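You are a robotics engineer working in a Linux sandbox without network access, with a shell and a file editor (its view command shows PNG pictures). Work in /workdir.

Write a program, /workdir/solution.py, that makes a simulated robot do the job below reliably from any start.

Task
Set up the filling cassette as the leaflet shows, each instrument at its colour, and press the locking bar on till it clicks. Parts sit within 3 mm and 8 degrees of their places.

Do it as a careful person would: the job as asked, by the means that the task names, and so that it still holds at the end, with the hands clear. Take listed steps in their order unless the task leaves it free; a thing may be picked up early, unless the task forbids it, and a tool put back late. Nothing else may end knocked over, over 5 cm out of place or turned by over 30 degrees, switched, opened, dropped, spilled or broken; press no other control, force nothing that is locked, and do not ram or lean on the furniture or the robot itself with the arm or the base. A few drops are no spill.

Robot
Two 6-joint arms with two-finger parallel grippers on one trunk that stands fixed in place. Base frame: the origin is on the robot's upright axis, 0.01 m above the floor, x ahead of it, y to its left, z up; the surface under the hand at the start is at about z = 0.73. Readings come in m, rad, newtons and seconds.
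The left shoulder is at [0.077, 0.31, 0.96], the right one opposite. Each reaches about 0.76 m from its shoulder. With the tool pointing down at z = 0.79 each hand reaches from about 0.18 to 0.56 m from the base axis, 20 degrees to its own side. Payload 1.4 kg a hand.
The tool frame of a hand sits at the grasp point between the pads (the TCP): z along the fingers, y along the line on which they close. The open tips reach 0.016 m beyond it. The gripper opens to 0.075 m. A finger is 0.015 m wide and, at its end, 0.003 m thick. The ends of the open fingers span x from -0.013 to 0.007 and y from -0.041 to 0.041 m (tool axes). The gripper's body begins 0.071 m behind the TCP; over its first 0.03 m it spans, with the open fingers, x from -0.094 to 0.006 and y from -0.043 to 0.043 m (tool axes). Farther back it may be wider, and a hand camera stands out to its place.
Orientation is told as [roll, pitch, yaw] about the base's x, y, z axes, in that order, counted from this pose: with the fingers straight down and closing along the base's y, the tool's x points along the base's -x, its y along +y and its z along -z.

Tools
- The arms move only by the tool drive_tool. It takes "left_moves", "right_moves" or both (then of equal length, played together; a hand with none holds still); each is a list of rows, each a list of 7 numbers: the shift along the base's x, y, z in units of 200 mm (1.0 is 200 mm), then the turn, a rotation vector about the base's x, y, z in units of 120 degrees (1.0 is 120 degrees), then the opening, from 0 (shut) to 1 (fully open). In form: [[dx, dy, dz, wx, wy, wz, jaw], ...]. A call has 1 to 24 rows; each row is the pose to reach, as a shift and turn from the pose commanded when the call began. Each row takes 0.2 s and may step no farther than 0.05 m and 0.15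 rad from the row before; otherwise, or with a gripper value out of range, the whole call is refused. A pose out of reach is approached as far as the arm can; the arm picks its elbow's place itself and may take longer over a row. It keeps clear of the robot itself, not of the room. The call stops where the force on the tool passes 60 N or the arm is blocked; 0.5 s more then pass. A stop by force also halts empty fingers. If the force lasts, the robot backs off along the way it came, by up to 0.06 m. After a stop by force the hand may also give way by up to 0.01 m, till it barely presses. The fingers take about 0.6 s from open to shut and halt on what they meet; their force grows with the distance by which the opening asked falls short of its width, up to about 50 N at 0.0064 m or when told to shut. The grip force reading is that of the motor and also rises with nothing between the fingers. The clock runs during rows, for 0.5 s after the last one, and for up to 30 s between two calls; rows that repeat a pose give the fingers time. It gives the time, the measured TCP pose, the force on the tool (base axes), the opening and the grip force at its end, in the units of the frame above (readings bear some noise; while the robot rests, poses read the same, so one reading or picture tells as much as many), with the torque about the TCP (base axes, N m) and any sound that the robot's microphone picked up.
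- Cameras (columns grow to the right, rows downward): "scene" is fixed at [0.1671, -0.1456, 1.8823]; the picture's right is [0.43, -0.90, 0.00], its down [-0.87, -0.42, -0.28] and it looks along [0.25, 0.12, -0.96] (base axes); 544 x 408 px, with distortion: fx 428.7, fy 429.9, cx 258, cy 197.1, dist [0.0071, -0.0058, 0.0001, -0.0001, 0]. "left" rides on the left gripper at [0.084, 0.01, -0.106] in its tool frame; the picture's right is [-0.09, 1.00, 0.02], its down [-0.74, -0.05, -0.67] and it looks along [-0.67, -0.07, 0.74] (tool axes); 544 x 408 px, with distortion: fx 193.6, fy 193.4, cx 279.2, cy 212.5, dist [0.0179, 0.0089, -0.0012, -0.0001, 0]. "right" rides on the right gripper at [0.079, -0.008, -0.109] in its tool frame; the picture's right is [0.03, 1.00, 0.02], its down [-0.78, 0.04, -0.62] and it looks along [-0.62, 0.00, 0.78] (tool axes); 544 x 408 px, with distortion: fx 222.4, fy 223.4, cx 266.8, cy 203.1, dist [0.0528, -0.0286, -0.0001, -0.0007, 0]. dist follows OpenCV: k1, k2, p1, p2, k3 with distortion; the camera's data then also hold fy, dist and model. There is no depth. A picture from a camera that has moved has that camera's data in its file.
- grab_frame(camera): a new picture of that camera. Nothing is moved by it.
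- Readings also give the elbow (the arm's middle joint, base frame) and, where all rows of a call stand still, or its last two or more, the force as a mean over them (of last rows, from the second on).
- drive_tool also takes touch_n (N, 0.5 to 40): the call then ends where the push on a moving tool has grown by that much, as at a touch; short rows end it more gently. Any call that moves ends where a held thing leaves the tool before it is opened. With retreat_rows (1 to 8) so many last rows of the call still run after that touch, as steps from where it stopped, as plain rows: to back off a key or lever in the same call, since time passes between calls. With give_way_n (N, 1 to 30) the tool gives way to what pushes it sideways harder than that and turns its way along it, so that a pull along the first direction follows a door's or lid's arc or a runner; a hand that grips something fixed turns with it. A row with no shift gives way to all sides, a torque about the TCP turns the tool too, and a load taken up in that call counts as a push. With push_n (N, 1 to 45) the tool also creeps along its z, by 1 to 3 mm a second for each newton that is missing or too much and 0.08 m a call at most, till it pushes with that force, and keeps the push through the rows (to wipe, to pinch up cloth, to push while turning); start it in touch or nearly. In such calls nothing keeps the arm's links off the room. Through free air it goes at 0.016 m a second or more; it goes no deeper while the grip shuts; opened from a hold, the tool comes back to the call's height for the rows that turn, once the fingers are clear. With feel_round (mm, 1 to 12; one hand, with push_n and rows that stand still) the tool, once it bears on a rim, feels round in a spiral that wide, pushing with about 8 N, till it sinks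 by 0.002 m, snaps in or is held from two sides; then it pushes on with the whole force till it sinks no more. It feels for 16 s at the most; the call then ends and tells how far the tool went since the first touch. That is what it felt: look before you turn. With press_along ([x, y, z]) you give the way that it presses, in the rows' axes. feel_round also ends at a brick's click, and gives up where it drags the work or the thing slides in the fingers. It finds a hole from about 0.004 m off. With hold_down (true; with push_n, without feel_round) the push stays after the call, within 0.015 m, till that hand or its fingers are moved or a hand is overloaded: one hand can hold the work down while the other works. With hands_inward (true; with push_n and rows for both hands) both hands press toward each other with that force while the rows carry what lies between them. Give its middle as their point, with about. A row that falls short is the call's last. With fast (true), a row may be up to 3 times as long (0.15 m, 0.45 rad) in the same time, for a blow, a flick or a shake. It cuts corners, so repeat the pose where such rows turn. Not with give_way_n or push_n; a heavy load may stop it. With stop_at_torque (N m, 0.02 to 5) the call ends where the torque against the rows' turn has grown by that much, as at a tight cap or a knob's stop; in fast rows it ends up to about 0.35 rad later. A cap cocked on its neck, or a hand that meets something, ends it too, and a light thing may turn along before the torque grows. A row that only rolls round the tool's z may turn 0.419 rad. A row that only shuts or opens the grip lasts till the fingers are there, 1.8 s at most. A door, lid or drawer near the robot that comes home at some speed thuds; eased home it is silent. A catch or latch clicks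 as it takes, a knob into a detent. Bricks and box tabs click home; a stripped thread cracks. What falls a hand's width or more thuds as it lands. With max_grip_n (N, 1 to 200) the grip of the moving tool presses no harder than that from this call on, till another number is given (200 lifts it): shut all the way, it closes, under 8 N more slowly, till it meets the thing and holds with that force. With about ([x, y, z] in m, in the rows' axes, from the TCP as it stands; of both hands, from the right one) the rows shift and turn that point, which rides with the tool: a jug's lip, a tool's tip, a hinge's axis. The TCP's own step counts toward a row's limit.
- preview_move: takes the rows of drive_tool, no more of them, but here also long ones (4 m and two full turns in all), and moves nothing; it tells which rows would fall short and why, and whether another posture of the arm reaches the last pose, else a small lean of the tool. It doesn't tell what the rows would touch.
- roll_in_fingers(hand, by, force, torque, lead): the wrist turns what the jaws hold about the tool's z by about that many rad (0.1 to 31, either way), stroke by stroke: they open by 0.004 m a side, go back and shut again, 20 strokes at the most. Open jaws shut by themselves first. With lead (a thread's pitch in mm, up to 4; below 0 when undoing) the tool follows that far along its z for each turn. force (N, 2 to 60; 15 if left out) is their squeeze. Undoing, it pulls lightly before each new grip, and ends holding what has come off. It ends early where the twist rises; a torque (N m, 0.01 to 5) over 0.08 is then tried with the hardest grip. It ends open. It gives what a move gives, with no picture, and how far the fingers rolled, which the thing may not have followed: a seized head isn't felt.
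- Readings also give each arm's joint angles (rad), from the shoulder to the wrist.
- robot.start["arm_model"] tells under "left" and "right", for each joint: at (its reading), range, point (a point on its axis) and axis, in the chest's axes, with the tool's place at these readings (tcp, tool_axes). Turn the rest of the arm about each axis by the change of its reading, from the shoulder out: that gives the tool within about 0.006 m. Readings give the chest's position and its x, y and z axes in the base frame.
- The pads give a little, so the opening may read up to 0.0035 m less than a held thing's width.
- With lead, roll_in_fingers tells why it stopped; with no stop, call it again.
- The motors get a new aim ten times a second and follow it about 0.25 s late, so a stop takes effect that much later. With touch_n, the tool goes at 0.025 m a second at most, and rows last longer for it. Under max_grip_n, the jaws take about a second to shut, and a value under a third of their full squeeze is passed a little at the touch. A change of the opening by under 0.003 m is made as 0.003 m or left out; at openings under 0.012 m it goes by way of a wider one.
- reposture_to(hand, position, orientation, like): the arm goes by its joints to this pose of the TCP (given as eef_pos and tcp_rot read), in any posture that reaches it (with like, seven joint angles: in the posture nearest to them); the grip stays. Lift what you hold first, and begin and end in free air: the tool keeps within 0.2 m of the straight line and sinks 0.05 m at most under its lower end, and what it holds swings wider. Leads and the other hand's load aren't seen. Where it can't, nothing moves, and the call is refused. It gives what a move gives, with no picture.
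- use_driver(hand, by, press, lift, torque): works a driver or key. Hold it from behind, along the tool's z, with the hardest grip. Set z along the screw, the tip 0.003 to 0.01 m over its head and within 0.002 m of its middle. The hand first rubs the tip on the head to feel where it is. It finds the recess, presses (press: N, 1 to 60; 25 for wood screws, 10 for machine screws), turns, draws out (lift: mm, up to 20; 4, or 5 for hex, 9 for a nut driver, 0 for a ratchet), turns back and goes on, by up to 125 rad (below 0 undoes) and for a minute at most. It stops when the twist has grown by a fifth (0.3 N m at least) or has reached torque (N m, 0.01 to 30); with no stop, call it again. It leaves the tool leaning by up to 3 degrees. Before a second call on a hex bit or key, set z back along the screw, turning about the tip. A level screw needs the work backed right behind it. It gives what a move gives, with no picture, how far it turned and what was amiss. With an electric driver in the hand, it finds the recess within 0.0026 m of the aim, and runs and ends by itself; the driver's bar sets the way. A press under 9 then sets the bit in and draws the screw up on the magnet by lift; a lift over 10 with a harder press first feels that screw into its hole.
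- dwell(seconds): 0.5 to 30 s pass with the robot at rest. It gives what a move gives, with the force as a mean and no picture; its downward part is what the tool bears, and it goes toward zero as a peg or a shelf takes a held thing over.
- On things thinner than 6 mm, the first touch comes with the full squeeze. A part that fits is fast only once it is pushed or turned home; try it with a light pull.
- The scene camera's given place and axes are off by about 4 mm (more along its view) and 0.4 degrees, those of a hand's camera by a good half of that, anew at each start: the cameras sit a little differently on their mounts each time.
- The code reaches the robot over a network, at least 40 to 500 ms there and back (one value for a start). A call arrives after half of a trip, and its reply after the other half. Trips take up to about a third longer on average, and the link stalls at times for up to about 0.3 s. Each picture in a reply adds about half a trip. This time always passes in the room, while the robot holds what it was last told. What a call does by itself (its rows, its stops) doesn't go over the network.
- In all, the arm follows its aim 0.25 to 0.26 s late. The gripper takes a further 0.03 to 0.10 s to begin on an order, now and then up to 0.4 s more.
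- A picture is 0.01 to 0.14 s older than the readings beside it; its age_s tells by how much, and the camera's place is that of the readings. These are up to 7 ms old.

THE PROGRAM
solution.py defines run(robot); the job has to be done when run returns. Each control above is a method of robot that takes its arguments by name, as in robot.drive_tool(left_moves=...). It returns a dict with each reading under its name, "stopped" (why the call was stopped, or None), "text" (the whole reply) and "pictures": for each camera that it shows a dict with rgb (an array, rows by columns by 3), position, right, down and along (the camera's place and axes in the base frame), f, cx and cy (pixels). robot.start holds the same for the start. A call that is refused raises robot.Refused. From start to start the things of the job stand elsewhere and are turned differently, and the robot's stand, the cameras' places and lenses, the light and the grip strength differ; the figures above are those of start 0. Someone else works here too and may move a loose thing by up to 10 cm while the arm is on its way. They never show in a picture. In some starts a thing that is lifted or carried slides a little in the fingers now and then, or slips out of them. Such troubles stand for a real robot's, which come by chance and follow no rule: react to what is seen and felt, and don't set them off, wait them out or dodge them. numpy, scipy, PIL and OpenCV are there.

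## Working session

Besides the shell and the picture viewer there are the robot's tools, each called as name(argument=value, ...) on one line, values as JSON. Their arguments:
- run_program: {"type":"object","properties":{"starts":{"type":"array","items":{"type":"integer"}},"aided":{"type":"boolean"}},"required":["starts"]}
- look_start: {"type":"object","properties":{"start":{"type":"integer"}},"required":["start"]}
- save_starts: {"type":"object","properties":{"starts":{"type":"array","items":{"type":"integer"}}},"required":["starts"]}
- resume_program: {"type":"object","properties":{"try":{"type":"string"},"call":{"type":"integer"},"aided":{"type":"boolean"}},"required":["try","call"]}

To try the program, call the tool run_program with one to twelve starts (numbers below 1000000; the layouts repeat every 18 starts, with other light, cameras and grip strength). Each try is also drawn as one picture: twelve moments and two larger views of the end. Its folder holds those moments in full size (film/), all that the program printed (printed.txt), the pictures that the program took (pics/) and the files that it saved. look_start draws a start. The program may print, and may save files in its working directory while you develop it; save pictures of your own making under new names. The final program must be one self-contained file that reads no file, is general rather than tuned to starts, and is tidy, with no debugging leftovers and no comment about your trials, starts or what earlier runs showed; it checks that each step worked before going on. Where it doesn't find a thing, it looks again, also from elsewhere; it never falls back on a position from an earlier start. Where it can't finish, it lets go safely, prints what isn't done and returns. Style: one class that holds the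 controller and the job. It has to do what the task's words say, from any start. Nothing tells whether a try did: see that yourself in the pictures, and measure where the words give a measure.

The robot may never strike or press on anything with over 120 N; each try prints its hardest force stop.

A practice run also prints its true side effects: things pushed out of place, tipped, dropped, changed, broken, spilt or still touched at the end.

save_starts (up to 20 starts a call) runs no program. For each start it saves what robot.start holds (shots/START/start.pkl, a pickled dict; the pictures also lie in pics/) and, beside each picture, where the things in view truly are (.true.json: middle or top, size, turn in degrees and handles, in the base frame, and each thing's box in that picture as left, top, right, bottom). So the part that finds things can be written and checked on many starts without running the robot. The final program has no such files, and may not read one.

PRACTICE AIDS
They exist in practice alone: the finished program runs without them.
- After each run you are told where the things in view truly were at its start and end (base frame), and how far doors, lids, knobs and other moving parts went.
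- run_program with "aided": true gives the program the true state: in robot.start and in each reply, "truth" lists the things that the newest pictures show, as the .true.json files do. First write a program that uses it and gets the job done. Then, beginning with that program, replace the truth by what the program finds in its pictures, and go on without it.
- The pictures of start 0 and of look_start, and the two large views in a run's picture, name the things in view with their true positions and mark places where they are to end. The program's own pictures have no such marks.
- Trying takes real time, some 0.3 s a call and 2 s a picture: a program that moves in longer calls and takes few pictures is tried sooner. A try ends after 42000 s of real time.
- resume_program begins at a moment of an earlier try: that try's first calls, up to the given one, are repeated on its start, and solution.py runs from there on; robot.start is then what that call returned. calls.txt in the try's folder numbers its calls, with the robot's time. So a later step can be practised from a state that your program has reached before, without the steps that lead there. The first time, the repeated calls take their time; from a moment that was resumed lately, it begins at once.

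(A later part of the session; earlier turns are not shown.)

```bash
cd /workdir && cat src/1a_geo.py src/1b_shapes.py
```

```text
"""Sets up the dental filling cassette: rails, instruments, small fittings, locking bar.

The slotted floor of the cassette serves as a measuring target for the hand cameras. It first
calibrates both arms, and then guides every held part into its seat. Lengths are in metres;
tables of shapes are in millimetres at nominal size, and the common scale is measured.
"""
from contextlib import suppress
from types import SimpleNamespace as Record

import cv2
import numpy as np
from numpy.linalg import inv, norm
from scipy.optimize import least_squares
from scipy.spatial import ConvexHull
from scipy.spatial.transform import Rotation

MM = 0.001
UP = np.array([0.0, 0.0, 1.0])
HANDS = ("right", "left")
SIDE = {"left": 1.0, "right": -1.0}


# ---------------------------------------------------------------- poses

def rot(vector):
    return cv2.Rodrigues(np.array(vector, float))[0]


def rotvec(R):
    return Rotation.from_matrix(R).as_rotvec()


def pose(position=(0, 0, 0), R=np.eye(3)):
    T = np.eye(4)
    T[:3, :3], T[:3, 3] = R, position
    return T


def twist(v):
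    return pose(v[:3], rot(v[3:]))


def untwist(T):
    return np.r_[T[:3, 3], rotvec(T[:3, :3])]


def turn(axis, degrees):
    return pose(R=rot(np.eye(3)["xyz".index(axis)] * np.radians(degrees)))


def raised(T, height):
    return pose(UP * height) @ T


def apply(T, points):
    return np.asarray(points) @ T[:3, :3].T + T[:3, 3]


def difference(A, B):
    """Shift and turn, in base axes, that lead from pose B to pose A."""
    return np.r_[A[:3, 3] - B[:3, 3], rotvec(A[:3, :3] @ B[:3, :3].T)]


def nudged(T, v):
    return pose(T[:3, 3] + v[:3], rot(v[3:]) @ T[:3, :3])


def wrap(angle):
    return (angle + np.pi) % (2 * np.pi) - np.pi


DOWN = turn("y", 180)

# ---------------------------------------------------------------- arms

UPPER_ARM, FOREARM, FOREARM_BEND = 0.264, np.hypot(0.06, 0.245), np.arctan2(0.06, 0.245)
LINKS = np.array([[0, 0, 0], [0.02, 0, 0], [0, 0, UPPER_ARM], [-0.06, 0, 0.245], [0, 0, 0.074], [0, 0, 0]])
AXES = np.eye(3)[[2, 1, 1, 1, 0, 2]]
WRIST_TO_TCP = np.array([0.044, 0, 0.1663])
JAW = 0.075
FINGER_TIP = np.array([5.5, 39.5, 16.3]) * MM
PAD = np.array([-0.8, 0, 9.3]) * MM


def shoulder(hand):
    return np.array([0.06, 0.3 * SIDE[hand], 0.96])


def chain(hand, q):
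    """The tool's pose, and a point on and the direction of each joint's axis."""
    R, p, points, axes = np.eye(3), shoulder(hand), [], []
    for link, axis, angle in zip(LINKS, AXES, q):
        p = p + R @ link
        R = R @ rot(axis * angle)
        points.append(p)
        axes.append(R @ axis)
    return pose(p + R @ WRIST_TO_TCP, R), np.array(points), np.array(axes)


def joints(hand, T):
    """Joint angles for tool poses (..., 4, 4), and the least margin to a limit in rad."""
    R = T[..., :3, :3]
    wrist = T[..., :3, 3] - R @ WRIST_TO_TCP - shoulder(hand)
    q1 = np.arctan2(wrist[..., 1], wrist[..., 0])
    c, s = np.cos(q1)[..., None], np.sin(q1)[..., None]
    ahead, across = c * R[..., 0, :] + s * R[..., 1, :], c * R[..., 1, :] - s * R[..., 0, :]
    q5, q6 = -np.arcsin(np.clip(across[..., 2], -1, 1)), np.arctan2(across[..., 0], across[..., 1])
    pitch = np.arctan2(ahead[..., 2], R[..., 2, 2]) % (2 * np.pi)
    out = np.hypot(wrist[..., 0], wrist[..., 1]) - LINKS[1, 0] - LINKS[4, 2] * np.sin(pitch)
    rise = wrist[..., 2] - LINKS[4, 2] * np.cos(pitch)
    cosine = (out ** 2 + rise ** 2 - UPPER_ARM ** 2 - FOREARM ** 2) / (2 * UPPER_ARM * FOREARM)
    bend = np.arccos(np.clip(cosine, -1, 1))
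    q2 = np.arctan2(out, rise) - np.arctan2(FOREARM * np.sin(bend), UPPER_ARM + FOREARM * np.cos(bend))
    q3 = bend + FOREARM_BEND
    q4 = pitch - q2 - q3
    margin = np.min([bend - 0.2 - 5 * np.maximum(cosine - 1, 0), 3.05 - q3, 1.53 - abs(q4), 1.5 - abs(q5),
                     2.05 - abs(q6)], axis=0)
    return np.stack([q1, q2, q3, q4, q5, q6], -1), margin


def gravity_torque(hand, q):
    tool, points, axes = chain(hand, q)
    centres = np.array([points[1], (points[1] + points[2]) / 2, (points[2] + points[3]) / 2, points[4],
                        points[4] + 0.03 * tool[:3, 2], apply(tool, [-0.035, 0, -0.1])])
    weights = -9.8 * np.outer([0, 1.4, 1.0, 0.45, 0.4, 0.7], UP)
    return np.array([np.cross(centres[j:] - points[j], weights[j:]).sum(0) @ axes[j] for j in range(6)])


def path(hand, A, B, step):
    """Poses from A to B: the wrist goes straight, and the tool turns the way its joints allow."""
    qa, qb = joints(hand, A)[0], joints(hand, B)[0]
    swing = (qb[0] - qb[5]) - (qa[0] - qa[5])
    quaternion = Rotation.from_matrix(B[:3, :3] @ A[:3, :3].T).as_quat()
    swing += wrap(2 * np.arctan2(quaternion[2], quaternion[3]) - swing)
    lean = rotvec(rot(-UP * swing) @ B[:3, :3] @ A[:3, :3].T)
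    start, end = apply(A, -WRIST_TO_TCP), apply(B, -WRIST_TO_TCP)
    angle = np.hypot(swing, norm(lean))
    count = int(max((norm(end - start) + 0.12 * abs(swing) + 0.18 * norm(lean)) / step, angle / 0.13)) + 1
    poses = []
    for t in np.arange(1, count + 1) / count:
        T = pose(start + t * (end - start), rot(UP * swing * t) @ rot(lean * t) @ A[:3, :3]) @ pose(WRIST_TO_TCP)
        T[2, 3] = A[2, 3] + t * (B[2, 3] - A[2, 3])
        poses.append(T)
    return poses


def gripper_hulls(gap):
    """Convex pieces of the fingers and of the gripper's body, in the tool frame."""
    sections = [(16.3, -8, 3.3), (0, -21, 5.5), (-13, -31, 7), (-45, -55, 22), (-56, -92, 25), (-70, -92, 25)]
    rings = [[(x, y, z) for x in (back, 6.5) for y in (0, thick)] for z, back, thick in sections]
    pieces = [np.array(a + b) * MM + [0, gap / 2, 0] for a, b in zip(rings, rings[1:])]
    return pieces + [p * [1, -1, 1] for p in pieces] + [box((-94, 7), (-50, 50), (-130, -56)) * MM]


def gripper_points(gap):
    """Points on the fingers, the gripper's body and the camera, in the tool frame."""
    hulls = gripper_hulls(gap) + [box((0, 95), (-24, 24), (-135, -100)) * MM]
    lines = [np.linspace(a, b, int(norm(a - b) / (0.006 - 0.2 * hull[:, 2].max())) + 2)
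             for hull in hulls for i, a in enumerate(hull) for j, b in enumerate(hull[:i]) if i ^ j in (1, 2, 4)]
    return np.unique(np.vstack(lines).round(5), axis=0)


# ---------------------------------------------------------------- shapes

def box(xs, ys, zs):
    return np.array([(x, y, z) for x in xs for y in ys for z in zs], float)


def circle(radius, z, x=0.0, y=0.0, count=32):
    a = np.arange(count) * 2 * np.pi / count
    return np.c_[x + radius * np.cos(a), y + radius * np.sin(a), np.full(count, float(z))]


def lathed(*profile):
    return np.vstack([circle(radius, z) for radius, z in profile])


def loop(points):
    """Edges of a figure on a level face; the body's colour lies to their left."""
    return [(a, b, UP, UP) for a, b in zip(points, np.roll(points, -1, 0))]


def rim(radius, z, side, x=0.0):
    return loop(circle(radius, z, x, count=int(2.5 * radius) + 8)[::side])


def rounded(x, y, z, length, width, radius):
    """The outline of a level rectangle with round corners, from its middle and its half sides."""
    count = int(radius / 2) + 2
    arc = np.c_[np.cos(np.linspace(0, np.pi / 2, count)), np.sin(np.linspace(0, np.pi / 2, count))]
    arc = (arc - 1) * (radius - 0.01) + [length, width]
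    points = np.vstack([arc, arc[::-1] * [-1, 1], -arc, arc[::-1] * [1, -1]]) + [x, y]
    return np.c_[points, np.full(len(points), z)][norm(points - np.roll(points, 1, 0), axis=1) > 0.1]


def make_shape(pieces, marks=()):
    """A body of convex pieces: their planes, and points along its edges with the two faces' normals."""
    planes, samples = [], []
    edges = [(*mark, -1) for mark in marks]
    for index, piece in enumerate(pieces):
        hull = ConvexHull(piece)
        planes.append(np.unique(hull.equations.round(5), axis=0))
        for face, normal in enumerate(hull.equations[:, :3]):
            for corner, other in enumerate(hull.neighbors[face]):
                a, b = piece[np.delete(hull.simplices[face], corner)]
                if np.cross(b - a, normal) @ hull.equations[other, :3] < 0:
                    a, b = b, a
                if other > face and normal @ hull.equations[other, :3] < 0.9999:
                    edges.append((a, b, normal, hull.equations[other, :3], index))
    for a, b, left, right, index in edges:
        count = int(norm(b - a) / 3) + 1
        for t in (np.arange(count) + 0.5) / count:
            point = a + t * (b - a)
            if index < 0 or all((p @ np.r_[point, 1]).max() > 0.01 for i, p in enumerate(planes) if i != index):
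                samples.append((point, (b - a) / count, left, right))
    points, steps, left, right = np.moveaxis(samples, 1, 0)
    corners = np.vstack(pieces or [points])
    return Record(pieces=pieces, planes=planes, points=points, steps=steps, left=left, right=right,
                  corners=corners[ConvexHull(corners).vertices])


def rail_shape():
    teeth = []
    for x in range(-104, 105, 26):
        ends = np.clip([x - 7.4, x + 7.4], -104, 104)
        teeth.append(np.vstack([box(ends, (-6, 6), (8.9, 15.8)), box(ends + [1.7, -1.7], (-6, 6), (19.4,))]))
    return make_shape([box((-104, 104), (-6, 6), (0, 8.9))] + teeth)


def handle_shape():
    """An instrument's handle along x, with its eight grey rings."""
    marks = []
    for x in (-32, -28, -24, -20, 20, 24, 28, 32):
        for side in (-1, 1):
            points = circle(5.1, x + 0.6 * side, count=12)[::side, [2, 0, 1]]
            for a, b in zip(points, np.roll(points, -1, 0)):
                normal = (a + b) * [0, 1, 1] / norm((a + b)[1:])
                marks.append((a, b, normal, normal))
    return make_shape([lathed((2.9, -54), (5.03, -48.7), (5.03, 48.7), (2.9, 54))[:, [2, 0, 1]]], marks)


def make_kind(shape, grips, ends, entry, aim, leeway=2.5, turns=(0, 180), faces=(), extra=()):
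    """What parts of one form have in common.

    grips: middle, direction of the jaws, width, how far the tips reach below the middle, and cost.
    ends: the points that have to meet the seat. entry: the height at which they meet its guides.
    aim: how closely they are steered there. leeway: how far off its place the seated part may be.
    turns: the angles about z that leave the part as it is. faces: the other ways in which it may lie.
    """
    return Record(shape=shape, grips=grips, ends=np.array(ends), entry=entry, aim=aim, leeway=leeway,
                  turns=[turn("z", angle) for angle in turns], rests=[np.eye(4)] + [turn(*face) for face in faces],
                  solids=shape.pieces + list(extra))


def round_kind(shape, height, width):
    grips = [((0, 0, height), (np.cos(a), np.sin(a), 0), width, reach, cost)
             for a in np.radians(np.arange(0, 180, 15)) for reach, cost in ((8, 0), (3, 0.6))]
    return make_kind(shape, grips, ends=[(0, 0, 0), (0, 0, 10)], entry=7, aim=0.6, turns=range(0, 360, 15),
                     faces=[("x", 90), ("x", 180)])


ALONG, ACROSS = np.eye(3)[:2]
RAIL = make_kind(
    rail_shape(), ends=[(-80, 0, 0), (80, 0, 0)], entry=7, aim=1.2, faces=[("x", 90), ("x", 180)],
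    grips=[((0, 0, 14), ALONG, 15, 4.5, 0), ((0, 0, 19), ALONG, 15, 4.5, 2)]
    + [((x, 0, 11), ACROSS, 12, 7, 0.3 + abs(x) / 20) for x in (-26, 0, 26)])
BAR = make_kind(
    make_shape([box((-117, 117), (-8, 8), (0, 8.7)), box((-19.6, 19.6), (-5.8, 5.8), (9.8, 19))],
               rim(4, 8.7, -1, -109) + rim(4, 8.7, -1, 109)),
    ends=[(-109, 0, 0), (109, 0, 0)], entry=9.5, aim=0.9, faces=[("x", 90)],
    grips=[((0, 0, 14), ALONG, 40, 4.5, 0), ((0, 0, 19), ALONG, 40, 6, 2), ((0, 0, 14), ACROSS, 12, 4.5, 0.6)])
HANDLE = make_kind(
    handle_shape(), ends=[(-40, 0, 0), (40, 0, 0)], entry=8, aim=1.5, leeway=1.5,
    extra=[box((-84, 84), (-6, 6), (-1, 1))],
    grips=[((x, 0, 0), (0, np.cos(a), np.sin(a)), 10, reach, abs(x) / 20 + 4 * abs(a) + (8 - reach) * (10 + abs(x)) / 40)
           for x in (-20, -13, 0, 13, 20) for a in np.arange(-2, 3) * np.pi / 16 for reach in (8, 4.3)])
CUP = round_kind(make_shape([lathed((13.5, 0), (15, 2), (15, 27.6))], rim(12, 27.6, -1)), 18, 30)
HOLDER = round_kind(make_shape([lathed((10.5, 0), (12, 2), (12, 33.9))], rim(6.9, 34.4, -1) + rim(8.95, 34, 1)), 21, 24)
STAND = make_kind(
    make_shape([box((-11.7, 11.7), (-21.6, 21.6), (0.3, 24.5))]), ends=[(0, -22, 0), (0, 22, 0)], entry=7, aim=0.7,
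    faces=[("y", 90), ("x", 90)], extra=[box((-8, 8), (-16, 16), (24, 38))],
    grips=[((0, 0, 17), axis, width, reach, cost + (8 - reach) / 8)
           for axis, width, cost in ((ALONG, 24, 0.2), (ACROSS, 44, 0)) for reach in (8, 3)])

RACK_RIBS = [box((34 * side, 46 * side), (-45, 45), (0, 5)) for side in (-1, 1)]
COLOURS = ("red", "orange", "yellow", "green", "blue", "purple", "white", "black")
HUES = {"red": (1, 12, 0.45), "orange": (26, 11, 0.45), "yellow": (51, 11, 0.45), "green": (131, 20, 0.36),
        "blue": (216, 16, 0.48), "purple": (267, 18, 0.35), "teal": (174, 18, 0.45), "pink": (335, 16, 0.27),
        "copper": (7, 12, 0.55), "navy": (218, 18, 0.33)}
LANES = -115.0 + 26 * np.arange(8)
PATCHES = np.array([[(x, y, 0) for y in (-79, 79)] for x in LANES[:6]])
SLOTS = np.array([(x + 0.25, y - 0.25, 0) for x in range(-135, 136, 10) for y in range(-60, 61, 20)])
RIMS = [(0, 0, 17.4, 144, 94, 7), (117, -60, 6.3, 14.3, 14.3, 14.3), (117, -3, 6.3, 17.3, 17.3, 17.3),
        (117, 55, 6.6, 14.6, 24.5, 1)]
FLOOR_HEIGHT = 6.0
CASSETTE = ([box((-145, 145), (-95, 95), (-FLOOR_HEIGHT, 0)), box((100, 135), (-75, 81), (0, 7))]
            + [box((140 * side, 145 * side), (-95, 95), (0, 18)) for side in (-1, 1)]
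            + [box((-145, 145), (90 * side, 95 * side), (0, 18)) for side in (-1, 1)]
            + [box((x - 8, x + 8), (y - 9, y + 9), (0, 7)) for x in (-102, 54) for y in (-40, 40)]
            + [circle(radius, top, x) for x in (-133, 85) for radius, top in ((5.5, 20.5), (3.3, 30))])


def cassette_pattern():
    """What shows of the cassette: the floor's slots and patches, and the rims of the wall and the sockets."""
    figures = [rounded(x, y, 0, 2.05, 7.1, 2.05) for x, y, _ in SLOTS]
    figures += [rounded(x + 0.25, y - 0.25, 0, 9.7, 9, 2) for x in LANES for y in (-80.8, 80.8)]
    figures += [rounded(*place[:3], *np.subtract(place[3:], 0.9 * side))[::side] for place in RIMS for side in (1, -1)]
    shape = make_shape([], [edge for figure in figures for edge in loop(figure)])
    walls = [np.vstack([rounded(x, y, z, *size) for z in (0, 6.3)]) for x, y, _, *size in RIMS[1:]]
    for side in (-1, 1):
        walls += [box((143 * side, 145 * side), (-95, 95), (0, 17)), box((-145, 145), (93 * side, 95 * side), (0, 17))]
    shape.planes = make_shape(walls).planes
    return Record(name="cassette", kind=Record(shape=shape), colour="black")


PATTERN = cassette_pattern()


def make_parts():
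    """The parts in the leaflet's order, each with its seat in the cassette."""
    rows = [("rail", RAIL, "teal", (-24, y, 0), 0) for y in (40, -40)]
    rows += [(colour + " instrument", HANDLE, colour, (x, 0, 14.7), 90) for colour, x in zip(COLOURS, LANES)]
    rows += [("pellet holder", HOLDER, "line", (117, -60, 0), 0), ("liner cup", CUP, "navy", (117, -3, 0), 0),
             ("bur stand", STAND, "copper", (117, 55, 0), 0), ("locking bar", BAR, "pink", (-24, 0, 20.5), 0)]
    return [Record(name=name, kind=kind, colour=colour, place=np.array(place), yaw=yaw, pose=None, last=None,
                   turns=kind.turns[:1] if colour == "red" else kind.turns, seated=False, trouble=None)
            for name, kind, colour, place, yaw in rows]
```

```bash
cd /workdir && cat src/2a_vis.py src/2b_parts.py
```

```text
# ---------------------------------------------------------------- pictures

def project(view, points):
    """Pixels of points given in the base frame."""
    X = apply(inv(view.camera), points)
    x, y = np.moveaxis(X[..., :2] / np.maximum(X[..., 2:], 1e-3), -1, 0)
    k1, k2, p1, p2, k3 = view.dist
    r = np.minimum(x * x + y * y, 3.5)
    gain = 1 + r * (k1 + r * (k2 + r * k3))
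    return np.stack([view.K[0, 0] * (x * gain + 2 * p1 * x * y + p2 * (r + 2 * x * x)) + view.K[0, 2],
                     view.K[1, 1] * (y * gain + p1 * (r + 2 * y * y) + 2 * p2 * x * y) + view.K[1, 2]], -1)


def sample(image, pixels):
    """Interpolated values at pixels (..., 2); zero outside of the picture."""
    grid = np.clip(pixels, -50, 5000).astype(np.float32).reshape(-1, pixels.shape[-2], 2)
    return cv2.remap(image, grid, None, cv2.INTER_LINEAR).reshape(pixels.shape[:-1] + image.shape[2:])


def blur(image, sigma):
    return cv2.GaussianBlur(image, (0, 0), sigma)


def plane_grid(xs, ys, z=0.0):
    x, y = np.meshgrid(xs, ys)
    return np.stack([x, y, np.full_like(x, z, dtype=float)], -1)


def cover(view, hulls, margin):
    """Mask of the pixels that convex bodies hide."""
    mask = np.zeros(view.rgb.shape[:2], np.uint8)
    for hull in hulls:
        if apply(inv(view.camera), hull)[:, 2].min() > 0.005:
            outline = cv2.convexHull(np.round(np.clip(project(view, hull), -3000, 3000) * 8).astype(np.int32))
            cv2.fillConvexPoly(mask, outline, 1, shift=3)
    disc = cv2.getStructuringElement(cv2.MORPH_ELLIPSE, (2 * margin + 1, 2 * margin + 1))
    return cv2.dilate(mask, disc).astype(np.float32)


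def likeness(view, colour):
    """From 0 to 1: how much each pixel looks like this colour. "line" stands for thin dark lines."""
    if colour not in view.maps:
        rgb = blur(view.rgb, 0.6)
        a, b = rgb[..., 0] - 0.5 * (rgb[..., 1] + rgb[..., 2]), 0.866 * (rgb[..., 1] - rgb[..., 2])
        saturation = np.hypot(a, b) / (rgb.max(-1) + 12)
        light = np.log(view.rgb.mean(-1) + 15)
        if colour in HUES:
            hue, width, usual = HUES[colour]
            off = wrap(np.arctan2(b, a) - np.radians(hue)) / np.radians(width)
            result = np.clip((saturation / usual - 0.5) / 0.4, 0, 1) * np.exp(-0.25 * np.square(off * off))
        else:
            if colour == "line":
                contrast = 2.5 * cv2.morphologyEx(light, cv2.MORPH_BLACKHAT, np.ones((5, 5)))
            elif colour == "black":
                contrast = 1.2 * (cv2.blur(light, (41, 41)) - light) + 0.2
            else:
                contrast = 1.5 * (light - cv2.blur(light, (41, 41))) + 0.35
            result = np.clip(contrast, 0, 1) * np.clip((0.24 - saturation) / 0.12, 0, 1)
        view.maps[colour] = result.astype(np.float32)
    return view.maps[colour]


def peak_offset(before, at, after):
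    return 0.5 * (before - after) / np.minimum(before + after - 2 * at, -1e-9)


def finger_tips(views):
    """Where the camera, as it is said to sit, sees the middle between the open finger tips."""
    view = views[0]
    image = np.percentile([v.rgb.max(-1) for v in views], 70, axis=0).astype(np.float32)
    tips = []
    for side in (-1, 1):
        grid = plane_grid(side * FINGER_TIP[1] + np.arange(-14, 14, 0.1) * MM, np.arange(36, -4, -0.1) * MM,
                          FINGER_TIP[0])[..., [2, 0, 1]]
        patch = sample(image, project(view, apply(view.tool, grid)))
        dark, bright = np.percentile(patch[-60:], 10), np.median(patch[:150])
        labels = cv2.connectedComponents((patch < (dark + bright) / 2).astype(np.uint8))[1]
        if bright < dark + 25 or not labels[-1].any():
            return None
        rows, columns = np.nonzero(labels == np.bincount(labels[-1][labels[-1] > 0]).argmax())
        tips.append(grid[rows.min(), int(round(columns[rows < rows.min() + 12].mean()))])
    eye = (inv(view.tool) @ view.camera)[:3, 3]
    middle = eye + ((tips[0] + tips[1]) / 2 - eye) * 2 * FINGER_TIP[1] / (tips[1][1] - tips[0][1])
    return middle if abs(tips[0][2] - tips[1][2]) < 2 * MM else None


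# ---------------------------------------------------------------- finding the cassette

def patch_maps(view):
    return [likeness(view, colour) for colour in COLOURS[:6]]


def patch_score(view, T, unit, free):
    """About the number of colour patches that show where this pose of the cassette puts them."""
    probes = np.array([(x, y, 0) for x in (-6.5, 6.5, -13, 13) for y in (-3, 3)])
    signs = np.repeat([0.25, -0.25], 4)
    total = 0.0
    for image, centres in zip(patch_maps(view), PATCHES):
        pixels = project(view, apply(T, (centres[:, None] + probes) * unit))
        total += np.maximum((sample(image, pixels) * sample(free, pixels)) @ signs, 0).sum()
    return total


def cassette_candidates(view, height, unit):
    """Poses on the table at which the rows of colour patches may lie, best first."""
    cell = 0.004
    grid = plane_grid(np.arange(0.15, 0.85, cell), np.arange(-0.6, 0.6, cell), height)
    pixels = project(view, grid)
    maps = [sample(m * view.free, pixels) for m in patch_maps(view)]
    maps = [np.clip(blur(m, 2) - 2.5 * blur(m, 6), 0, 0.2) for m in maps]
    found = []
    for yaw in range(0, 360, 5):
        for stretch in (0.88, 1.0, 1.12):
            total = 0
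            for image, centres in zip(maps, PATCHES):
                for x, y, _ in apply(turn("z", yaw), centres) * unit * stretch / cell:
                    total = total + np.roll(image, (-round(y), -round(x)), (0, 1))
            found.append((total.max(), yaw, grid.reshape(-1, 3)[total.argmax()]))
    kept = []
    for _, yaw, place in sorted(found, key=lambda f: -f[0]):
        T = pose(place) @ turn("z", yaw)
        if all(norm(difference(T, other) * [1, 1, 1, 0, 0, 0.1]) > 0.03 for other in kept):
            kept.append(T)
    return kept[:3]


def align_patches(view, T, unit):
    """Random search for the pose near T that lays the patches on their colours."""
    rng = np.random.default_rng(0)
    spread = np.array([0.01] * 3 + [0.04] * 3)
    points = apply(inv(view.camera) @ T, PATCHES.reshape(-1, 3) * unit)
    tries = rng.normal(size=(6000, 6)) * spread
    for sigma in (6, 5, 4, 3, 3, 3, 3):
        moved = points @ Rotation.from_rotvec(-tries[:, 3:]).as_matrix() + tries[:, None, :3]
        pixels = project(view, apply(view.camera, moved))
        score = sum(sample(blur(m, sigma) - blur(m, 3 * sigma), pixels[:, 2 * i:2 * i + 2]).sum(1)
                    for i, m in enumerate(patch_maps(view)))
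        best = tries[np.argsort(0.02 * ((tries / spread) ** 2).sum(1) - score)[:60]]
        jitter = rng.multivariate_normal(np.zeros(6), np.cov(best.T) / 2, 3000)
        tries = np.vstack([best, best[rng.integers(60, size=3000)] + jitter])
    return view.camera @ twist(tries[0]) @ inv(view.camera) @ T


def match_slots(view, T, unit, free):
    """The floor's slots that are found near their expected places, and their pixels."""
    pixels = project(view, apply(T, plane_grid(np.arange(-299.5, 300), np.arange(-159.5, 160)) * unit / 2))
    floor = np.log(sample(view.rgb.mean(-1), pixels) + 10)
    usable = cv2.erode(sample(free, pixels), np.ones((33, 13))) > 0.99
    x, y = np.meshgrid(np.arange(-9, 10) / 2, np.arange(-19, 20) / 2)
    template = np.clip((np.hypot(x, np.maximum(abs(y) - 5, 0)) - 1.9) / 1.5, -0.5, 0.5).astype(np.float32)
    match = cv2.matchTemplate(floor, template, cv2.TM_CCOEFF_NORMED)
    slots, seen = [], []
    for slot in SLOTS:
        u, v = int(2 * slot[0] + 300), int(2 * slot[1] + 160)
        w = match[v - 35:v - 2, u - 19:u + 2]
        a, b = np.unravel_index(w.argmax(), w.shape)
        if usable[v, u] and w[a, b] > 0.75 and 0 < a < 32 and 0 < b < 20:
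            shift = [b - 10 + peak_offset(*w[a, b - 1:b + 2]), a - 16 + peak_offset(*w[a - 1:a + 2, b]), 0]
            slots.append(slot)
            seen.append(slot + np.array(shift) / 2)
    if len(slots) < 12:
        return None
    slots, seen = np.array(slots), np.array(seen)
    shifts = seen - slots
    agree = norm(shifts[:, None] - shifts, axis=-1) < 4
    keep = agree[agree.sum(1).argmax()]
    return slots[keep] * unit, project(view, apply(T, seen[keep] * unit))


def lock_slots(view, T, unit, free, scales):
    """Refines the cassette's pose on its slots; gives it with the number of slots that fit."""
    for scale in scales:
        found = match_slots(view, T, unit, free)
        if found is None:
            return T, 0
        slots, pixels = found
        fit = least_squares(lambda v: np.r_[(project(view, apply(T @ twist(v), slots)) - pixels).ravel(), 10 * v],
                            np.zeros(6), loss="cauchy", f_scale=scale, x_scale=0.01, max_nfev=15)
        T = T @ twist(fit.x)
    return T, int((norm(fit.fun[:-6].reshape(-1, 2), axis=1) < 0.5).sum())


def fit_cassette(view, guess, unit, free):
    """The cassette's pose near a guess, or None. The patches tell which slot is which."""
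    T, count = lock_slots(view, guess, unit, free, (1.5, 0.6))
    if count < 12:
        return None
    options = [T @ pose([x * unit, y * unit, 0]) for x in (0, -10, 10, -20, 20) for y in (0, -20, 20)]
    scores = [patch_score(view, option, unit, free) for option in options]
    best = np.argmax([s - 30 * norm(difference(o, guess)[:3]) for s, o in zip(scores, options)])
    T, count = lock_slots(view, options[best], unit, free, (0.25,))
    return T if count >= 14 and scores[best] > 0.9 and T[2, 2] > 0.98 else None


def search_cassette(view, guess, unit, free):
    """The cassette's pose near the guess or, failing that, anywhere on the table; or None."""
    T = fit_cassette(view, align_patches(view, guess, unit), unit, free)
    if T is not None and patch_score(view, T, unit, free) > 2.5:
        return T
    for candidate in cassette_candidates(view, guess[2, 3], unit):
        T = fit_cassette(view, align_patches(view, candidate, unit), unit, free)
        if T is not None and patch_score(view, T, unit, free) > 2.5:
            return T
    return None


# ---------------------------------------------------------------- finding parts

def hidden(shape, eye, points):
    """Whether the body lies between the eye and each point, all in the body's frame."""
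    result = np.zeros(len(points), bool)
    for planes in shape.planes:
        near, far = points @ planes[:, :3].T + planes[:, 3] + 0.15, planes[:, :3] @ eye + planes[:, 3]
        crossing = near / (near - far + 1e-9)
        enter = np.where(near > 0, np.where(far > 0, 2, crossing), 0).max(1)
        leave = np.where((near <= 0) & (far > 0), crossing, 1).min(1)
        result |= enter < leave
    return result


def outline(view, shape, T, unit, others):
    """The points on a body's edges that the camera sees. Normals point out of the body's colour."""
    sight = apply(inv(T), view.camera[:3, 3]) / unit - shape.points
    sight /= norm(sight, axis=1, keepdims=True)
    left, right = (sight * shape.left).sum(1), (sight * shape.right).sum(1)
    bend = (shape.left * shape.right).sum(1)
    border = np.where(bend > 0.99995, left > 0.35, (left > 0) != (right > 0))
    index = np.flatnonzero(border | ((bend < 0.75) & (np.minimum(left, right) > 0.12)))
    index = index[~hidden(shape, apply(inv(T), view.camera[:3, 3]) / unit, shape.points[index])]
    points = apply(T, shape.points[index] * unit)
    pixels = project(view, points)
    along = project(view, points + shape.steps[index] @ T[:3, :3].T * unit) - pixels
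    lengths = norm(along, axis=1) + 1e-6
    normals = along[:, ::-1] * [-1, 1] * (np.where(left[index] > 0, 1, -1) / lengths)[:, None]
    seen = (sample(view.free, pixels[:, None] + normals[:, None] * [[-2], [2]]).min(1) > 0.99)
    seen &= apply(inv(view.camera), points)[:, 2] > 0.02
    for other in others:
        if norm(other.pose[:3, 3] - T[:3, 3]) < 0.17:
            back = inv(other.pose)
            seen &= ~hidden(other.kind.shape, apply(back, view.camera[:3, 3]) / unit, apply(back, points) / unit)
    return Record(points=points[seen], pixels=pixels[seen], normals=normals[seen], border=border[index][seen],
                  weights=np.minimum(lengths[seen] / 3, 1), share=lengths[seen].sum() / lengths.sum())


def pixel_slopes(view, edges, frame, spread):
    """How the edge points' pixels move when the body moves by one spread along or about the frame's axes."""
    moves = [frame @ twist(step) @ inv(frame) for step in np.diag(spread) * 0.01]
    return np.stack([project(view, apply(move, edges.points)) - edges.pixels for move in moves], -1) * 100


def gradients(image, sigma):
    smooth = blur(image, sigma)
    return cv2.Sobel(smooth, -1, 1, 0, ksize=1) / 2, cv2.Sobel(smooth, -1, 0, 1, ksize=1) / 2


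def edge_tensor(view, sigma):
    """Strength and direction of the picture's edges, above their local mean."""
    if sigma not in view.maps:
        gx, gy = gradients(np.log(view.rgb + 25), 0.6)
        tensor = np.stack([(gx * gx).mean(-1), (gx * gy).mean(-1), (gy * gy).mean(-1)], -1)
        strength = np.sqrt(tensor[..., :1] + tensor[..., 2:])
        tensor *= view.free[..., None] / ((strength + 0.01) * (strength + 0.08))
        view.maps[sigma] = blur(tensor, 0.7 * sigma) - blur(tensor, 3 * sigma)
    return view.maps[sigma]


def search_edges(view, edges, slopes, colour, start, width, sigma):
    """Random search for the move, in spreads, that lays the outline on the picture's edges and colour."""
    rng = np.random.default_rng(0)
    across = (slopes * edges.normals[..., None]).sum(1)
    leverage = (across @ inv(across.T * edges.weights @ across + 20 * np.eye(6)) * across).sum(1)
    importance = np.cumsum(edges.weights * (leverage + 1e-9) ** 0.7)
    chosen = np.searchsorted(importance, (np.arange(200) + 0.5) / 200 * importance[-1])
    nx, ny = edges.normals[chosen].T
    outward = -2.5 * sigma * edges.border[chosen]
    factors = np.stack([nx * nx, 2 * nx * ny, ny * ny], -1) * 2, np.stack([nx * outward, ny * outward], -1)
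    images = edge_tensor(view, sigma), np.stack(gradients(likeness(view, colour), sigma), -1) * view.free[..., None]
    tries = rng.normal(size=(1500, 6)) @ width
    tries[0] = 0
    for _ in range(4):
        pixels = edges.pixels[chosen] + np.einsum("ijk,nk->nij", slopes[chosen], tries, optimize=True)
        score = sum(sample(image, pixels).reshape(len(tries), -1) @ factor.ravel() / len(chosen)
                    for image, factor in zip(images, factors))
        best = tries[np.argsort(0.008 * ((start + tries) ** 2).sum(1) - score)[:25]]
        jitter = rng.multivariate_normal(np.zeros(6), np.cov(best.T) / 2, 500)
        tries = np.vstack([best, best[rng.integers(25, size=500)] + jitter])
    return tries[0]


def match_edges(view, edges):
    """For each edge point: how far along its normal the picture's edge lies, in pixels, and its strength."""
    steps = np.arange(-6, 7) / 2
    tangents = edges.normals[:, ::-1] * [1, -1]
    profile = sum(sample(view.rgb, (edges.pixels + side * tangents)[:, None] + steps[:, None] * edges.normals[:, None])
                  for side in (-1, 0, 1)) / 3
    slope = norm(profile[:, 2:] - profile[:, :-2], axis=-1) / (profile.mean((1, 2))[:, None] + 25)
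    peaks = (slope[:, 1:-1] >= slope[:, :-2]) & (slope[:, 1:-1] > slope[:, 2:])
    best = (peaks * slope[:, 1:-1] * np.exp(-steps[2:-2] ** 2 / 3)).argmax(1)
    rows = np.arange(len(best))
    offsets = steps[best + 2] + peak_offset(slope[rows, best], slope[rows, best + 1], slope[rows, best + 2]) / 2
    strength = peaks[rows, best] * slope[rows, best + 1]
    return np.clip(offsets, -3, 3), strength ** 2 / (strength ** 2 + 0.1 ** 2)


def solve_edges(edges, across, offsets, strength, start):
    """The move, in spreads, that fits the matched edges; the outline may also be a little fat or thin."""
    A, step = np.c_[across, 0.15 * edges.border], np.zeros(7)
    for scale in (1.0, 0.6, 0.4, 0.4):
        weights = edges.weights * strength / (1 + ((offsets - A @ step) / scale) ** 2) / 0.6 ** 2
        step = np.linalg.solve(A.T * weights @ A + np.eye(7), A.T * weights @ offsets - np.r_[start, 0])
    return step[:6]


def fit_part(view, part, guess, frame, spread, unit, others=()):
    """The part's pose near a guess whose spread along and about the frame's axes is given; or None."""
    spread, total, width = np.array(spread, float), np.zeros(6), np.eye(6)
    for sigma in (4, 2, 1, 0, 0, 0):
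        T = frame @ twist(total * spread) @ inv(frame) @ guess
        edges = outline(view, part.kind.shape, T, unit, others)
        if edges.weights.sum() < 12:
            return None
        slopes = pixel_slopes(view, edges, frame, spread)
        across = (slopes * edges.normals[..., None]).sum(1)
        stiffness = across.T @ across / len(across)
        if not sigma:
            offsets, strength = match_edges(view, edges)
            total += solve_edges(edges, across, offsets, strength, total)
        elif np.trace(stiffness) > sigma ** 2:
            total += search_edges(view, edges, slopes, part.colour, total, width, sigma)
            width = np.linalg.cholesky(inv(np.eye(6) + stiffness / (0.4 * sigma) ** 2)).T
    inner, outer = sample(likeness(view, part.colour), edges.pixels + edges.normals * [[[-1]], [[1]]])
    body = cover(view, [apply(T, piece * unit) for piece in part.kind.shape.pieces], 0) * view.free
    edges.match = strength * np.exp(-(offsets / 0.8) ** 2)
    return Record(pose=frame @ twist(total * spread) @ inv(frame) @ guess, edges=edges, share=edges.share,
                  edge=np.average(edges.match, weights=edges.weights),
                  tint=np.average(inner - outer, weights=edges.weights * edges.border + 1e-9),
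                  fill=(body * likeness(view, part.colour)).sum() / (body.sum() + 1))


def track_cassette(view, guess, shift, unit, others):
    """The cassette's pose close to a guess, or None. As the slots repeat, patches and rims have to fit too."""
    fit = fit_part(view, PATTERN, guess, view.tool, [shift] * 3 + [2.5 * shift] * 3, unit, others)
    if fit is None or fit.edge < 0.42:
        return None
    edges = fit.edges
    points = apply(inv(fit.pose), edges.points) / unit
    least = 0.17 + 35 * min(norm(difference(fit.pose, guess)[:2]), 0.0055)
    for axis in fit.pose[:3, :2].T:
        flow = project(view, edges.points + MM * axis) - edges.pixels
        weights = edges.weights * ((flow * edges.normals).sum(1) / norm(flow, axis=1)) ** 2
        weights *= (points[:, 2] > 1) | (abs(points[:, 1]) > 70)
        if weights @ edges.match < least * (weights.sum() + 5):
            return None
    return fit.pose


def merit(fit):
    return fit.edge + fit.tint if fit else -1.0


def convincing(part, fit):
    """Whether a fit shows the part's edges and its colour."""
    if fit is None:
        return False
    if part.colour in HUES:
        return fit.fill > 0.2 and fit.edge > 0.25 and fit.fill + merit(fit) > 1.05
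    return fit.edge > 0.36 and fit.tint > 0.07 and merit(fit) > 0.52


def resting(kind, rest, unit):
    """The pose of a part that lies this way with its middle over the origin."""
    corners = apply(rest, kind.shape.corners) * unit
    middle = (corners.min(0) + corners.max(0)) / 2
    return pose(-np.r_[middle[:2], corners[:, 2].min()]) @ rest


def part_candidates(view, part, rest, middle, support, unit):
    """Poses on a support of this height at which the part's colour has about the part's form, best first."""
    cell = 0.001 if part.kind is HOLDER else 0.002
    lying = resting(part.kind, rest, unit)
    corners = apply(lying, part.kind.shape.corners * unit)
    offsets = np.arange(-110, 111) * 0.002 if cell > MM else np.arange(-160, 161) * cell
    grid = plane_grid(middle[0] + offsets, middle[1] + offsets, support + corners[:, 2].max() * (1 if cell == MM else 0.6))
    image = sample(likeness(view, part.colour) * view.free, project(view, grid))
    size = int(abs(corners).max() / cell) + 12
    upright = rest[2, 2] > 0.9
    found = []
    for yaw in range(0, 1 if upright and len(part.kind.turns) > 2 else 180, 3 if size > 35 else 15):
        T = turn("z", yaw) @ lying
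        if part.kind is HOLDER and upright:
            kernel = abs(norm(plane_grid(*[np.arange(-size, size + 1)] * 2), axis=-1) * cell / unit - 8) < 1.2
        else:
            kernel = np.zeros((2 * size + 1,) * 2, np.uint8)
            points = apply(T, part.kind.shape.corners * unit)[:, :2] / cell + size
            cv2.fillConvexPoly(kernel, cv2.convexHull(np.round(points * 8).astype(np.int32)), 1, shift=3)
        kernel = kernel.astype(np.float32)
        around = cv2.dilate(kernel, np.ones((7, 7))) - kernel
        score = cv2.filter2D(image, -1, kernel / kernel.sum() - 0.8 * around / around.sum(), borderType=cv2.BORDER_CONSTANT)
        peaks = np.argwhere((score == cv2.dilate(score, np.ones((9, 9)))) & (score > max(0.13, score.max() / 2)))
        found += [(score[v, u], pose([*grid[v, u, :2], support]) @ T) for v, u in peaks]
    kept = []
    for _, T in sorted(found, key=lambda f: -f[0]):
        reach = abs(part.kind.shape.corners).max(0) * unit * 0.5 + 0.008
        if len(kept) < 4 and not any((abs((inv(other) @ T)[:3, 3]) < reach).all() for other in kept):
            kept.append(T)
    return kept if upright else kept + [T @ inv(lying) @ turn("z", 180) @ lying for T in kept]


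def mirror_lead(view, T, unit):
    """How much more the round head shows at the +x end of the mirror's handle than at the other; or None."""
    strengths = []
    for x in (72.5, -72.5):
        pixels = project(view, apply(T, np.array([circle(radius, 0, x) for radius in np.arange(6.5, 12.6)]) * unit))
        seen = sample(view.free, pixels).min(0) > 0.99
        steps = abs(np.diff(np.log(sample(view.rgb.mean(-1), pixels) + 25), axis=0)).max(0)
        strengths.append(np.median(steps[seen]) if seen.mean() > 0.6 else None)
    return None if None in strengths else strengths[0] - strengths[1]


def by_the_burs(view, T, unit):
    """The bur stand's pose, turned so that its burs are on the face where they show."""
    burs = np.array([(x, y, z) for x in (-5, 5) for y in (-14, 0, 14) for z in range(25, 38, 2)]) * unit
    middle = pose(UP * 12.4 * unit)
    poses, contrasts = [T @ middle @ turn("y", angle) @ inv(middle) for angle in (0, 90, 180, 270)], []
    for option in poses:
        aside = np.cross(option[:3, 2], option[:3, 3] - view.camera[:3, 3])
        points = apply(option, burs) + aside / norm(aside) * unit * [[[-2.5]], [[0]], [[2.5]]]
        left, bur, right = np.log(sample(view.rgb[..., 0], project(view, points)) + 25)
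        contrasts.append(max(np.mean(np.minimum(left, right) - bur), 0))
    return poses[np.argmax(contrasts + np.eye(4)[0] * 0.05)]
```

```bash
cd /workdir && cat src/2c_plan.py src/3a_job.py
```

```text
# ---------------------------------------------------------------- grips and clearance

PLAY = 3.2 * MM
GRIP_FORCE = 25
CELL, CELLS = 0.0005, 400


def grips(kind, lying, unit):
    """All ways to take a part from above as it lies: tool poses in its frame, with widths and costs."""
    tools, widths, costs = [], [], []
    for middle, axis, width, reach, cost in kind.grips:
        for side in (1, -1):
            x, y, z = side * lying[:3, :3] @ axis
            level = pose(R=rot(UP * np.arctan2(-x, y)) @ rot(ALONG * np.arcsin(np.clip(z, -1, 1))))
            for pitch in range(-30, 46, 5) if abs(z) < 0.42 else ():
                T = level @ turn("y", -pitch) @ DOWN
                lowest = 7 * MM * (abs(T[2, 0]) + abs(T[2, 2]))
                shift = level[:3, 2] * (lowest - reach * unit)
                tools.append(inv(lying) @ pose(apply(lying, np.array(middle) * unit) + shift) @ T @ pose(-PAD))
                widths.append(width * unit)
                costs.append(cost)
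    tools, widths, costs = np.reshape(tools, (-1, 4, 4)), np.array(widths), np.array(costs, float)
    for width in set(widths) if len(kind.shape.planes) > 1 else ():
        fingers = gripper_points(width + 2 * PLAY)
        points = placed(tools[widths == width], fingers[fingers[:, 2] > -0.015]) / unit
        depth = -(points @ kind.shape.planes[0][:, :3].T + kind.shape.planes[0][:, 3]).max(-1).min(-1)
        costs[widths == width] += np.where(depth > -0.3, np.inf, 0)
    return tools, widths, costs


def placed(tools, points):
    return points @ tools[:, :3, :3].transpose(0, 2, 1) + tools[:, None, :3, 3]


def lean_cost(tools):
    """Least for a tool that points about down, where its camera sees best."""
    pitch = np.degrees(np.arctan2(-tools[..., 2, 0], -tools[..., 2, 2]))
    return np.where((pitch > -36) & (pitch < 48), ((pitch - 5) / 35) ** 2 + np.maximum(pitch - 30, 0) / 8, np.inf)


def reach_cost(hand, tools):
    """Zero where the arm takes a tool pose, and one well above it, with ease; infinite where it can't."""
    q, margin = joints(hand, tools)
    margin = np.minimum(margin, joints(hand, raised(tools, 0.06))[1])
    return np.where(margin > 0.06, 20 * np.maximum(0.4 - margin, 0) ** 2 + 0.1 * abs(q[..., 5]), np.inf)


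def relief(middle, solids, margin):
    """Map of the heights of bodies around a place, each grown sideways by the margin."""
    heights = np.zeros((2 * CELLS,) * 2, np.float32)
    for solid in sorted(solids, key=lambda s: s[:, 2].max()):
        corners = cv2.convexHull(np.round((solid[:, :2] - middle[:2]) / CELL + CELLS).astype(np.int32))
        cv2.fillConvexPoly(heights, corners, float(solid[:, 2].max()))
        cv2.polylines(heights, [corners], True, float(solid[:, 2].max()), round(2 * margin / CELL))
    return heights


def intrusion(heights, middle, points):
    """How deep points (..., n, 3) reach into the bodies of a relief."""
    u, v = np.moveaxis(np.clip((points[..., :2] - middle[:2]) / CELL + CELLS + 0.5, 0, 2 * CELLS - 1).astype(int), -1, 0)
    return (heights[v, u] - points[..., 2]).max(-1)


def crowding(room, tools, widths):
    """Zero where the open gripper has ample room; infinite where it would run into something."""
    costs = np.zeros(len(tools))
    for width in set(widths):
        local, chosen = gripper_points(width + 2 * PLAY), widths == width
        points = placed(tools[chosen], local)
        points[..., 2] -= np.clip(-0.1 * local[:, 2], 0, 0.008)
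        tight, wide = (intrusion(heights, room.middle, points) for heights in room.reliefs)
        costs[chosen] = np.where(tight > 0.3 * MM, np.inf, np.clip(wide / (3 * MM), 0, 1.5))
    return costs


# ---------------------------------------------------------------- the job

class CassetteJob:
    """The controller of both arms, and the job. A RuntimeError stands for a step that has to be tried anew."""

    def __init__(self, robot):
        self.robot = robot
        self.reply = robot.start
        self.unit = MM
        self.cassette = pose([0.45, -0.05, 0.745]) @ turn("z", -90)
        self.table = None
        self.parts = make_parts()
        self.vacated = []
        self.astray = False
        self.clicked = False
        self.chance = np.random.default_rng(0)
        self.balance = {}
        self.arms = {}
        for hand in HANDS:
            told = self.read(hand)
            mount = inv(told) @ self.camera_pose(robot.start["pictures"][hand])
            self.arms[hand] = Record(command=told, jaw=1.0, told_mount=mount, mount=mount, offsets=np.zeros(6),
                                     sag=np.zeros(6), held=None, hold=None, anchor=None, bias=None, lifted=False)

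    # ------------------------------------------------------------ moving

    def read(self, hand):
        R = Rotation.from_euler("xyz", self.reply[hand + "_tcp_rot"]).as_matrix()
        return pose(self.reply[hand + "_eef_pos"], R) @ DOWN

    def gap(self, hand):
        return self.reply[hand + "_finger_gap"]

    def modelled(self, hand, told):
        """The true pose of the tool for a pose as the motors tell it."""
        arm, q = self.arms[hand], joints(hand, told)[0]
        bent = chain(hand, q + arm.offsets + arm.sag * gravity_torque(hand, q))[0]
        return nudged(told, difference(bent, chain(hand, q)[0]))

    def as_told(self, hand, true):
        told = true
        for _ in range(3):
            told = nudged(told, difference(true, self.modelled(hand, told)))
        return told

    def tool(self, hand):
        return self.modelled(hand, self.read(hand))

    def drive(self, hand, poses, **options):
        """Plays commanded poses. A stop on the way is an error."""
        arm = self.arms[hand]
        for first in range(0, len(poses), 24):
            batch = poses[first:first + 24]
            steps = [difference(T, arm.command) / ([0.2] * 3 + [np.radians(120)] * 3) for T in batch]
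            rows = [[*map(float, step), float(arm.jaw)] for step in steps]
            self.reply = self.robot.drive_tool(**{hand + "_moves": rows}, **options)
            arm.command = self.read(hand) if self.reply["stopped"] else batch[-1]
            self.clicked |= any(word in str(self.reply.get("heard")) for word in ("snap", "click"))
            if arm.held:
                arm.held.pose = self.tool(hand) @ arm.hold
            if self.reply["stopped"]:
                raise RuntimeError(self.reply["stopped"])

    def move(self, hand, *targets, step=0.035):
        """Takes the tool through true poses."""
        poses = [self.arms[hand].command]
        for target in targets:
            poses += path(hand, poses[-1], self.as_told(hand, target), step)
        self.drive(hand, poses[1:] + poses[-1:] * 2)

    def shift(self, hand, change, **options):
        """A short, slow move by a shift and turn from the commanded pose."""
        start, count = self.arms[hand].command, int(norm(change * [1, 1, 1, 0.1, 0.1, 0.1]) / 0.004) + 1
        self.drive(hand, [nudged(start, change * (k + 1) / count) for k in range(count)], **options)

    def settle(self, hand, target, tolerance):
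        """Corrects the command for the joints' friction till the tool is within the tolerance of a true pose."""
        ideal = self.as_told(hand, target)
        for count in range(6):
            error = difference(target, self.tool(hand))
            size = norm(error * [1, 1, 0.5, 0.04, 0.04, 0.08])
            if size < tolerance * (1 + 0.15 * count):
                return
            lead = difference(nudged(self.arms[hand].command, error * (1 if size > 0.002 else 0.65)), ideal)
            limit = np.array([0.005, 0.005, 0.005, 0.03, 0.03, 0.03])
            self.shift(hand, difference(nudged(ideal, np.clip(lead, -limit, limit)), self.arms[hand].command))

    def sink(self, hand, target):
        """Lowers the tool to a true pose; the command leads by as much as friction holds the arm back."""
        change = difference(target, self.tool(hand)) / 2
        change[2] = self.as_told(hand, target)[2, 3] - self.arms[hand].command[2, 3] - 1.2 * MM
        self.shift(hand, change)

    def set_jaw(self, hand, gap, **options):
        arm = self.arms[hand]
        arm.jaw = np.clip(gap / JAW, 0, 1)
        self.drive(hand, [arm.command] * 2, **options)

    def travel(self, hand, target, height):
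        """Up to the height at least, across, and down to the target."""
        here = self.tool(hand)
        self.move(hand, raised(here, max(height - here[2, 3], 0)), raised(target, max(height - target[2, 3], 0)), target)

    def park(self, hand):
        target = pose([0.24, 0.48 * SIDE[hand], 0.96]) @ DOWN
        if norm(difference(target, self.tool(hand))[:3]) > 0.05:
            self.travel(hand, target, self.cassette[2, 3] + 0.1)

    def bring_in(self, hand, target):
        """Takes an empty hand to a pose, with the other hand out of its way."""
        self.park(HANDS[hand == HANDS[0]])
        self.arms[hand].jaw = 1.0
        self.travel(hand, target, self.cassette[2, 3] + 0.09)

    # ------------------------------------------------------------ looking

    @staticmethod
    def camera_pose(picture):
        u, _, v = np.linalg.svd(np.array([picture["right"], picture["down"], picture["along"]], float).T)
        return pose(picture["position"], u @ v)

    def look(self, camera):
        picture = self.robot.grab_frame(camera=camera)["pictures"][camera]
        K = np.array([[picture["f"], 0, picture["cx"]], [0, picture.get("fy", picture["f"]), picture["cy"]], [0, 0, 1]])
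        rgb = picture["rgb"].astype(np.float32) * self.balance.get(camera, np.float32(1))
        view = Record(name=camera, rgb=rgb, K=K, dist=np.array(picture.get("dist", np.zeros(5)), float),
                      camera=self.camera_pose(picture), free=np.ones(rgb.shape[:2], np.float32), maps={})
        view.n = self.robot.n  #dev
        if camera in HANDS:
            arm = self.arms[camera]
            view.told = view.camera @ inv(arm.told_mount)
            view.tool = self.modelled(camera, view.told)
            view.camera = view.tool @ arm.mount
            view.free -= cover(view, [apply(view.tool, h) for h in gripper_hulls(self.gap(camera))], 2)
        return view

    def balance_colours(self, view, cassette):
        """Takes the cassette's steel floor for grey."""
        pixels = project(view, apply(cassette, (SLOTS + [5, 0, 0]) * self.unit))
        colours = sample(view.rgb, pixels)[sample(view.free, pixels) > 0.99]
        colours = colours[colours.max(1) < 235]
        if len(colours) > 20 and view.name not in self.balance:
            self.balance[view.name] = np.median(colours.mean(1, keepdims=True) / (colours + 1), axis=0)

    # ------------------------------------------------------------ calibrating

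    def find_cassette(self, hand):
        """Looks over the table from several places till the cassette is seen."""
        for y, z, yaw in ((0.1, 0.92, 0), (-0.03, 0.95, -20), (0.2, 0.9, -35), (0.3, 1.0, 0)):
            self.travel(hand, pose([0.4, y * SIDE[hand], z]) @ turn("z", yaw * SIDE[hand]) @ turn("y", -20) @ DOWN, 0.88)
            view = self.look(hand)
            found = search_cassette(view, self.cassette, self.unit, view.free)
            if found is not None:
                self.balance_colours(view, found)
                return view, found
        raise RuntimeError("the cassette was not found")

    def survey_poses(self, hand, centre, count):
        """Reachable poses, as different as can be, from which the camera sees the cassette."""
        poses = []
        for yaw in range(-90, 91, 15):
            for pitch in (-30, -15, 0, 10):
                for roll in (-20, 0, 20):
                    for distance in (0.2, 0.26, 0.32):
                        T = turn("z", yaw) @ turn("y", pitch) @ turn("x", roll) @ DOWN
                        poses.append(pose(centre) @ T @ pose(np.array([0.3, 0, -0.95]) * distance - [0.08, 0, -0.11]))
        poses = np.array(poses)
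        q, margin = joints(hand, poses)
        good = (margin > 0.25) & (poses[:, 2, 3] > centre[2] + 0.09) & (poses[:, 0, 3] < centre[0] + 0.04)
        poses, q = poses[good], q[good] * [2, 1, 1, 1, 1.5, 0.6]
        chosen = [int(norm(q - q.mean(0), axis=1).argmax())]
        while len(chosen) < count:
            chosen.append(int(norm(q[:, None] - q[chosen], axis=2).min(1).argmax()))
        return poses[sorted(chosen, key=lambda i: q[i, 5])]

    def calibrate(self):
        """Finds the joints' offsets and sag, the cameras' mounts, and the cassette's pose and size."""
        sights, tips = {}, {}
        for hand, other in (HANDS[::-1], HANDS):
            self.park(other)
            sights[hand] = [self.find_cassette(hand)]
            self.cassette = self.levelled(sights[hand][0][1], self.cassette[2, 3])
            for target in self.survey_poses(hand, self.cassette[:3, 3], 7):
                self.move(hand, target)
                view = self.look(hand)
                found = search_cassette(view, sights[hand][-1][1], self.unit, view.free)
                if found is not None:
                    sights[hand].append((view, found))
            if len(sights[hand]) < 4:
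                raise RuntimeError("the cassette could not be seen well enough to calibrate the arms")
            tips[hand] = finger_tips([view for view, _ in sights[hand]])
        self.solve_calibration(sights, tips)

    @staticmethod
    def levelled(T, height):
        return pose([T[0, 3], T[1, 3], height], rot(UP * np.arctan2(T[1, 0], T[0, 0])))

    def solve_calibration(self, sights, tips):
        usual_sag = np.array([0, 0.5, 3, 7, 8, 0]) / 1000
        arm_spread = np.r_[[0.04] * 6, np.array([0.01, 1, 3, 3, 5, 0.01]) / 1000, [0.0025] * 3, [0.004] * 3]
        spread = np.r_[arm_spread, arm_spread, [0.05] * 3, 0.001, 0.001, 0.2, 0.05]
        data = {}
        for hand in HANDS:
            angles = [joints(hand, view.told)[0] for view, _ in sights[hand]]
            data[hand] = [(q, gravity_torque(hand, q), inv(found) @ view.camera)
                          for q, (view, found) in zip(angles, sights[hand])]

        def errors(x):
            v, out = x * spread, []
            for hand, own in zip(HANDS, v[:36].reshape(2, 18)):
                told_mount = self.arms[hand].told_mount
                mount = told_mount @ twist(own[12:])
                for q, torque, camera in data[hand]:
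                    seen = self.cassette @ twist(v[36:42]) @ pose(camera[:3, 3] * (1 + v[42]), camera[:3, :3])
                    model = chain(hand, q + own[:6] + (usual_sag + own[6:12]) * torque)[0]
                    error = difference(model, seen @ inv(mount)) / ([0.0006] * 3 + [0.002] * 3)
                    out.append(error / (1 + error @ error / 20) ** 0.25)
                if tips[hand] is not None:
                    out.append((apply(mount @ inv(told_mount), tips[hand]) - FINGER_TIP * [1, 0, 1])
                               / [0.0004, 0.00015, 0.0005])
            return np.concatenate(out + [x])

        v = least_squares(errors, np.zeros(len(spread)), max_nfev=30).x * spread
        for hand, own in zip(HANDS, v[:36].reshape(2, 18)):
            arm = self.arms[hand]
            arm.offsets, arm.sag, arm.mount = own[:6], usual_sag + own[6:12], arm.told_mount @ twist(own[12:])
        found = self.cassette @ twist(v[36:42])
        self.cassette = self.levelled(found, found[2, 3])
        self.unit *= 1 + v[42]
        self.table = self.cassette[2, 3] - FLOOR_HEIGHT * self.unit
```

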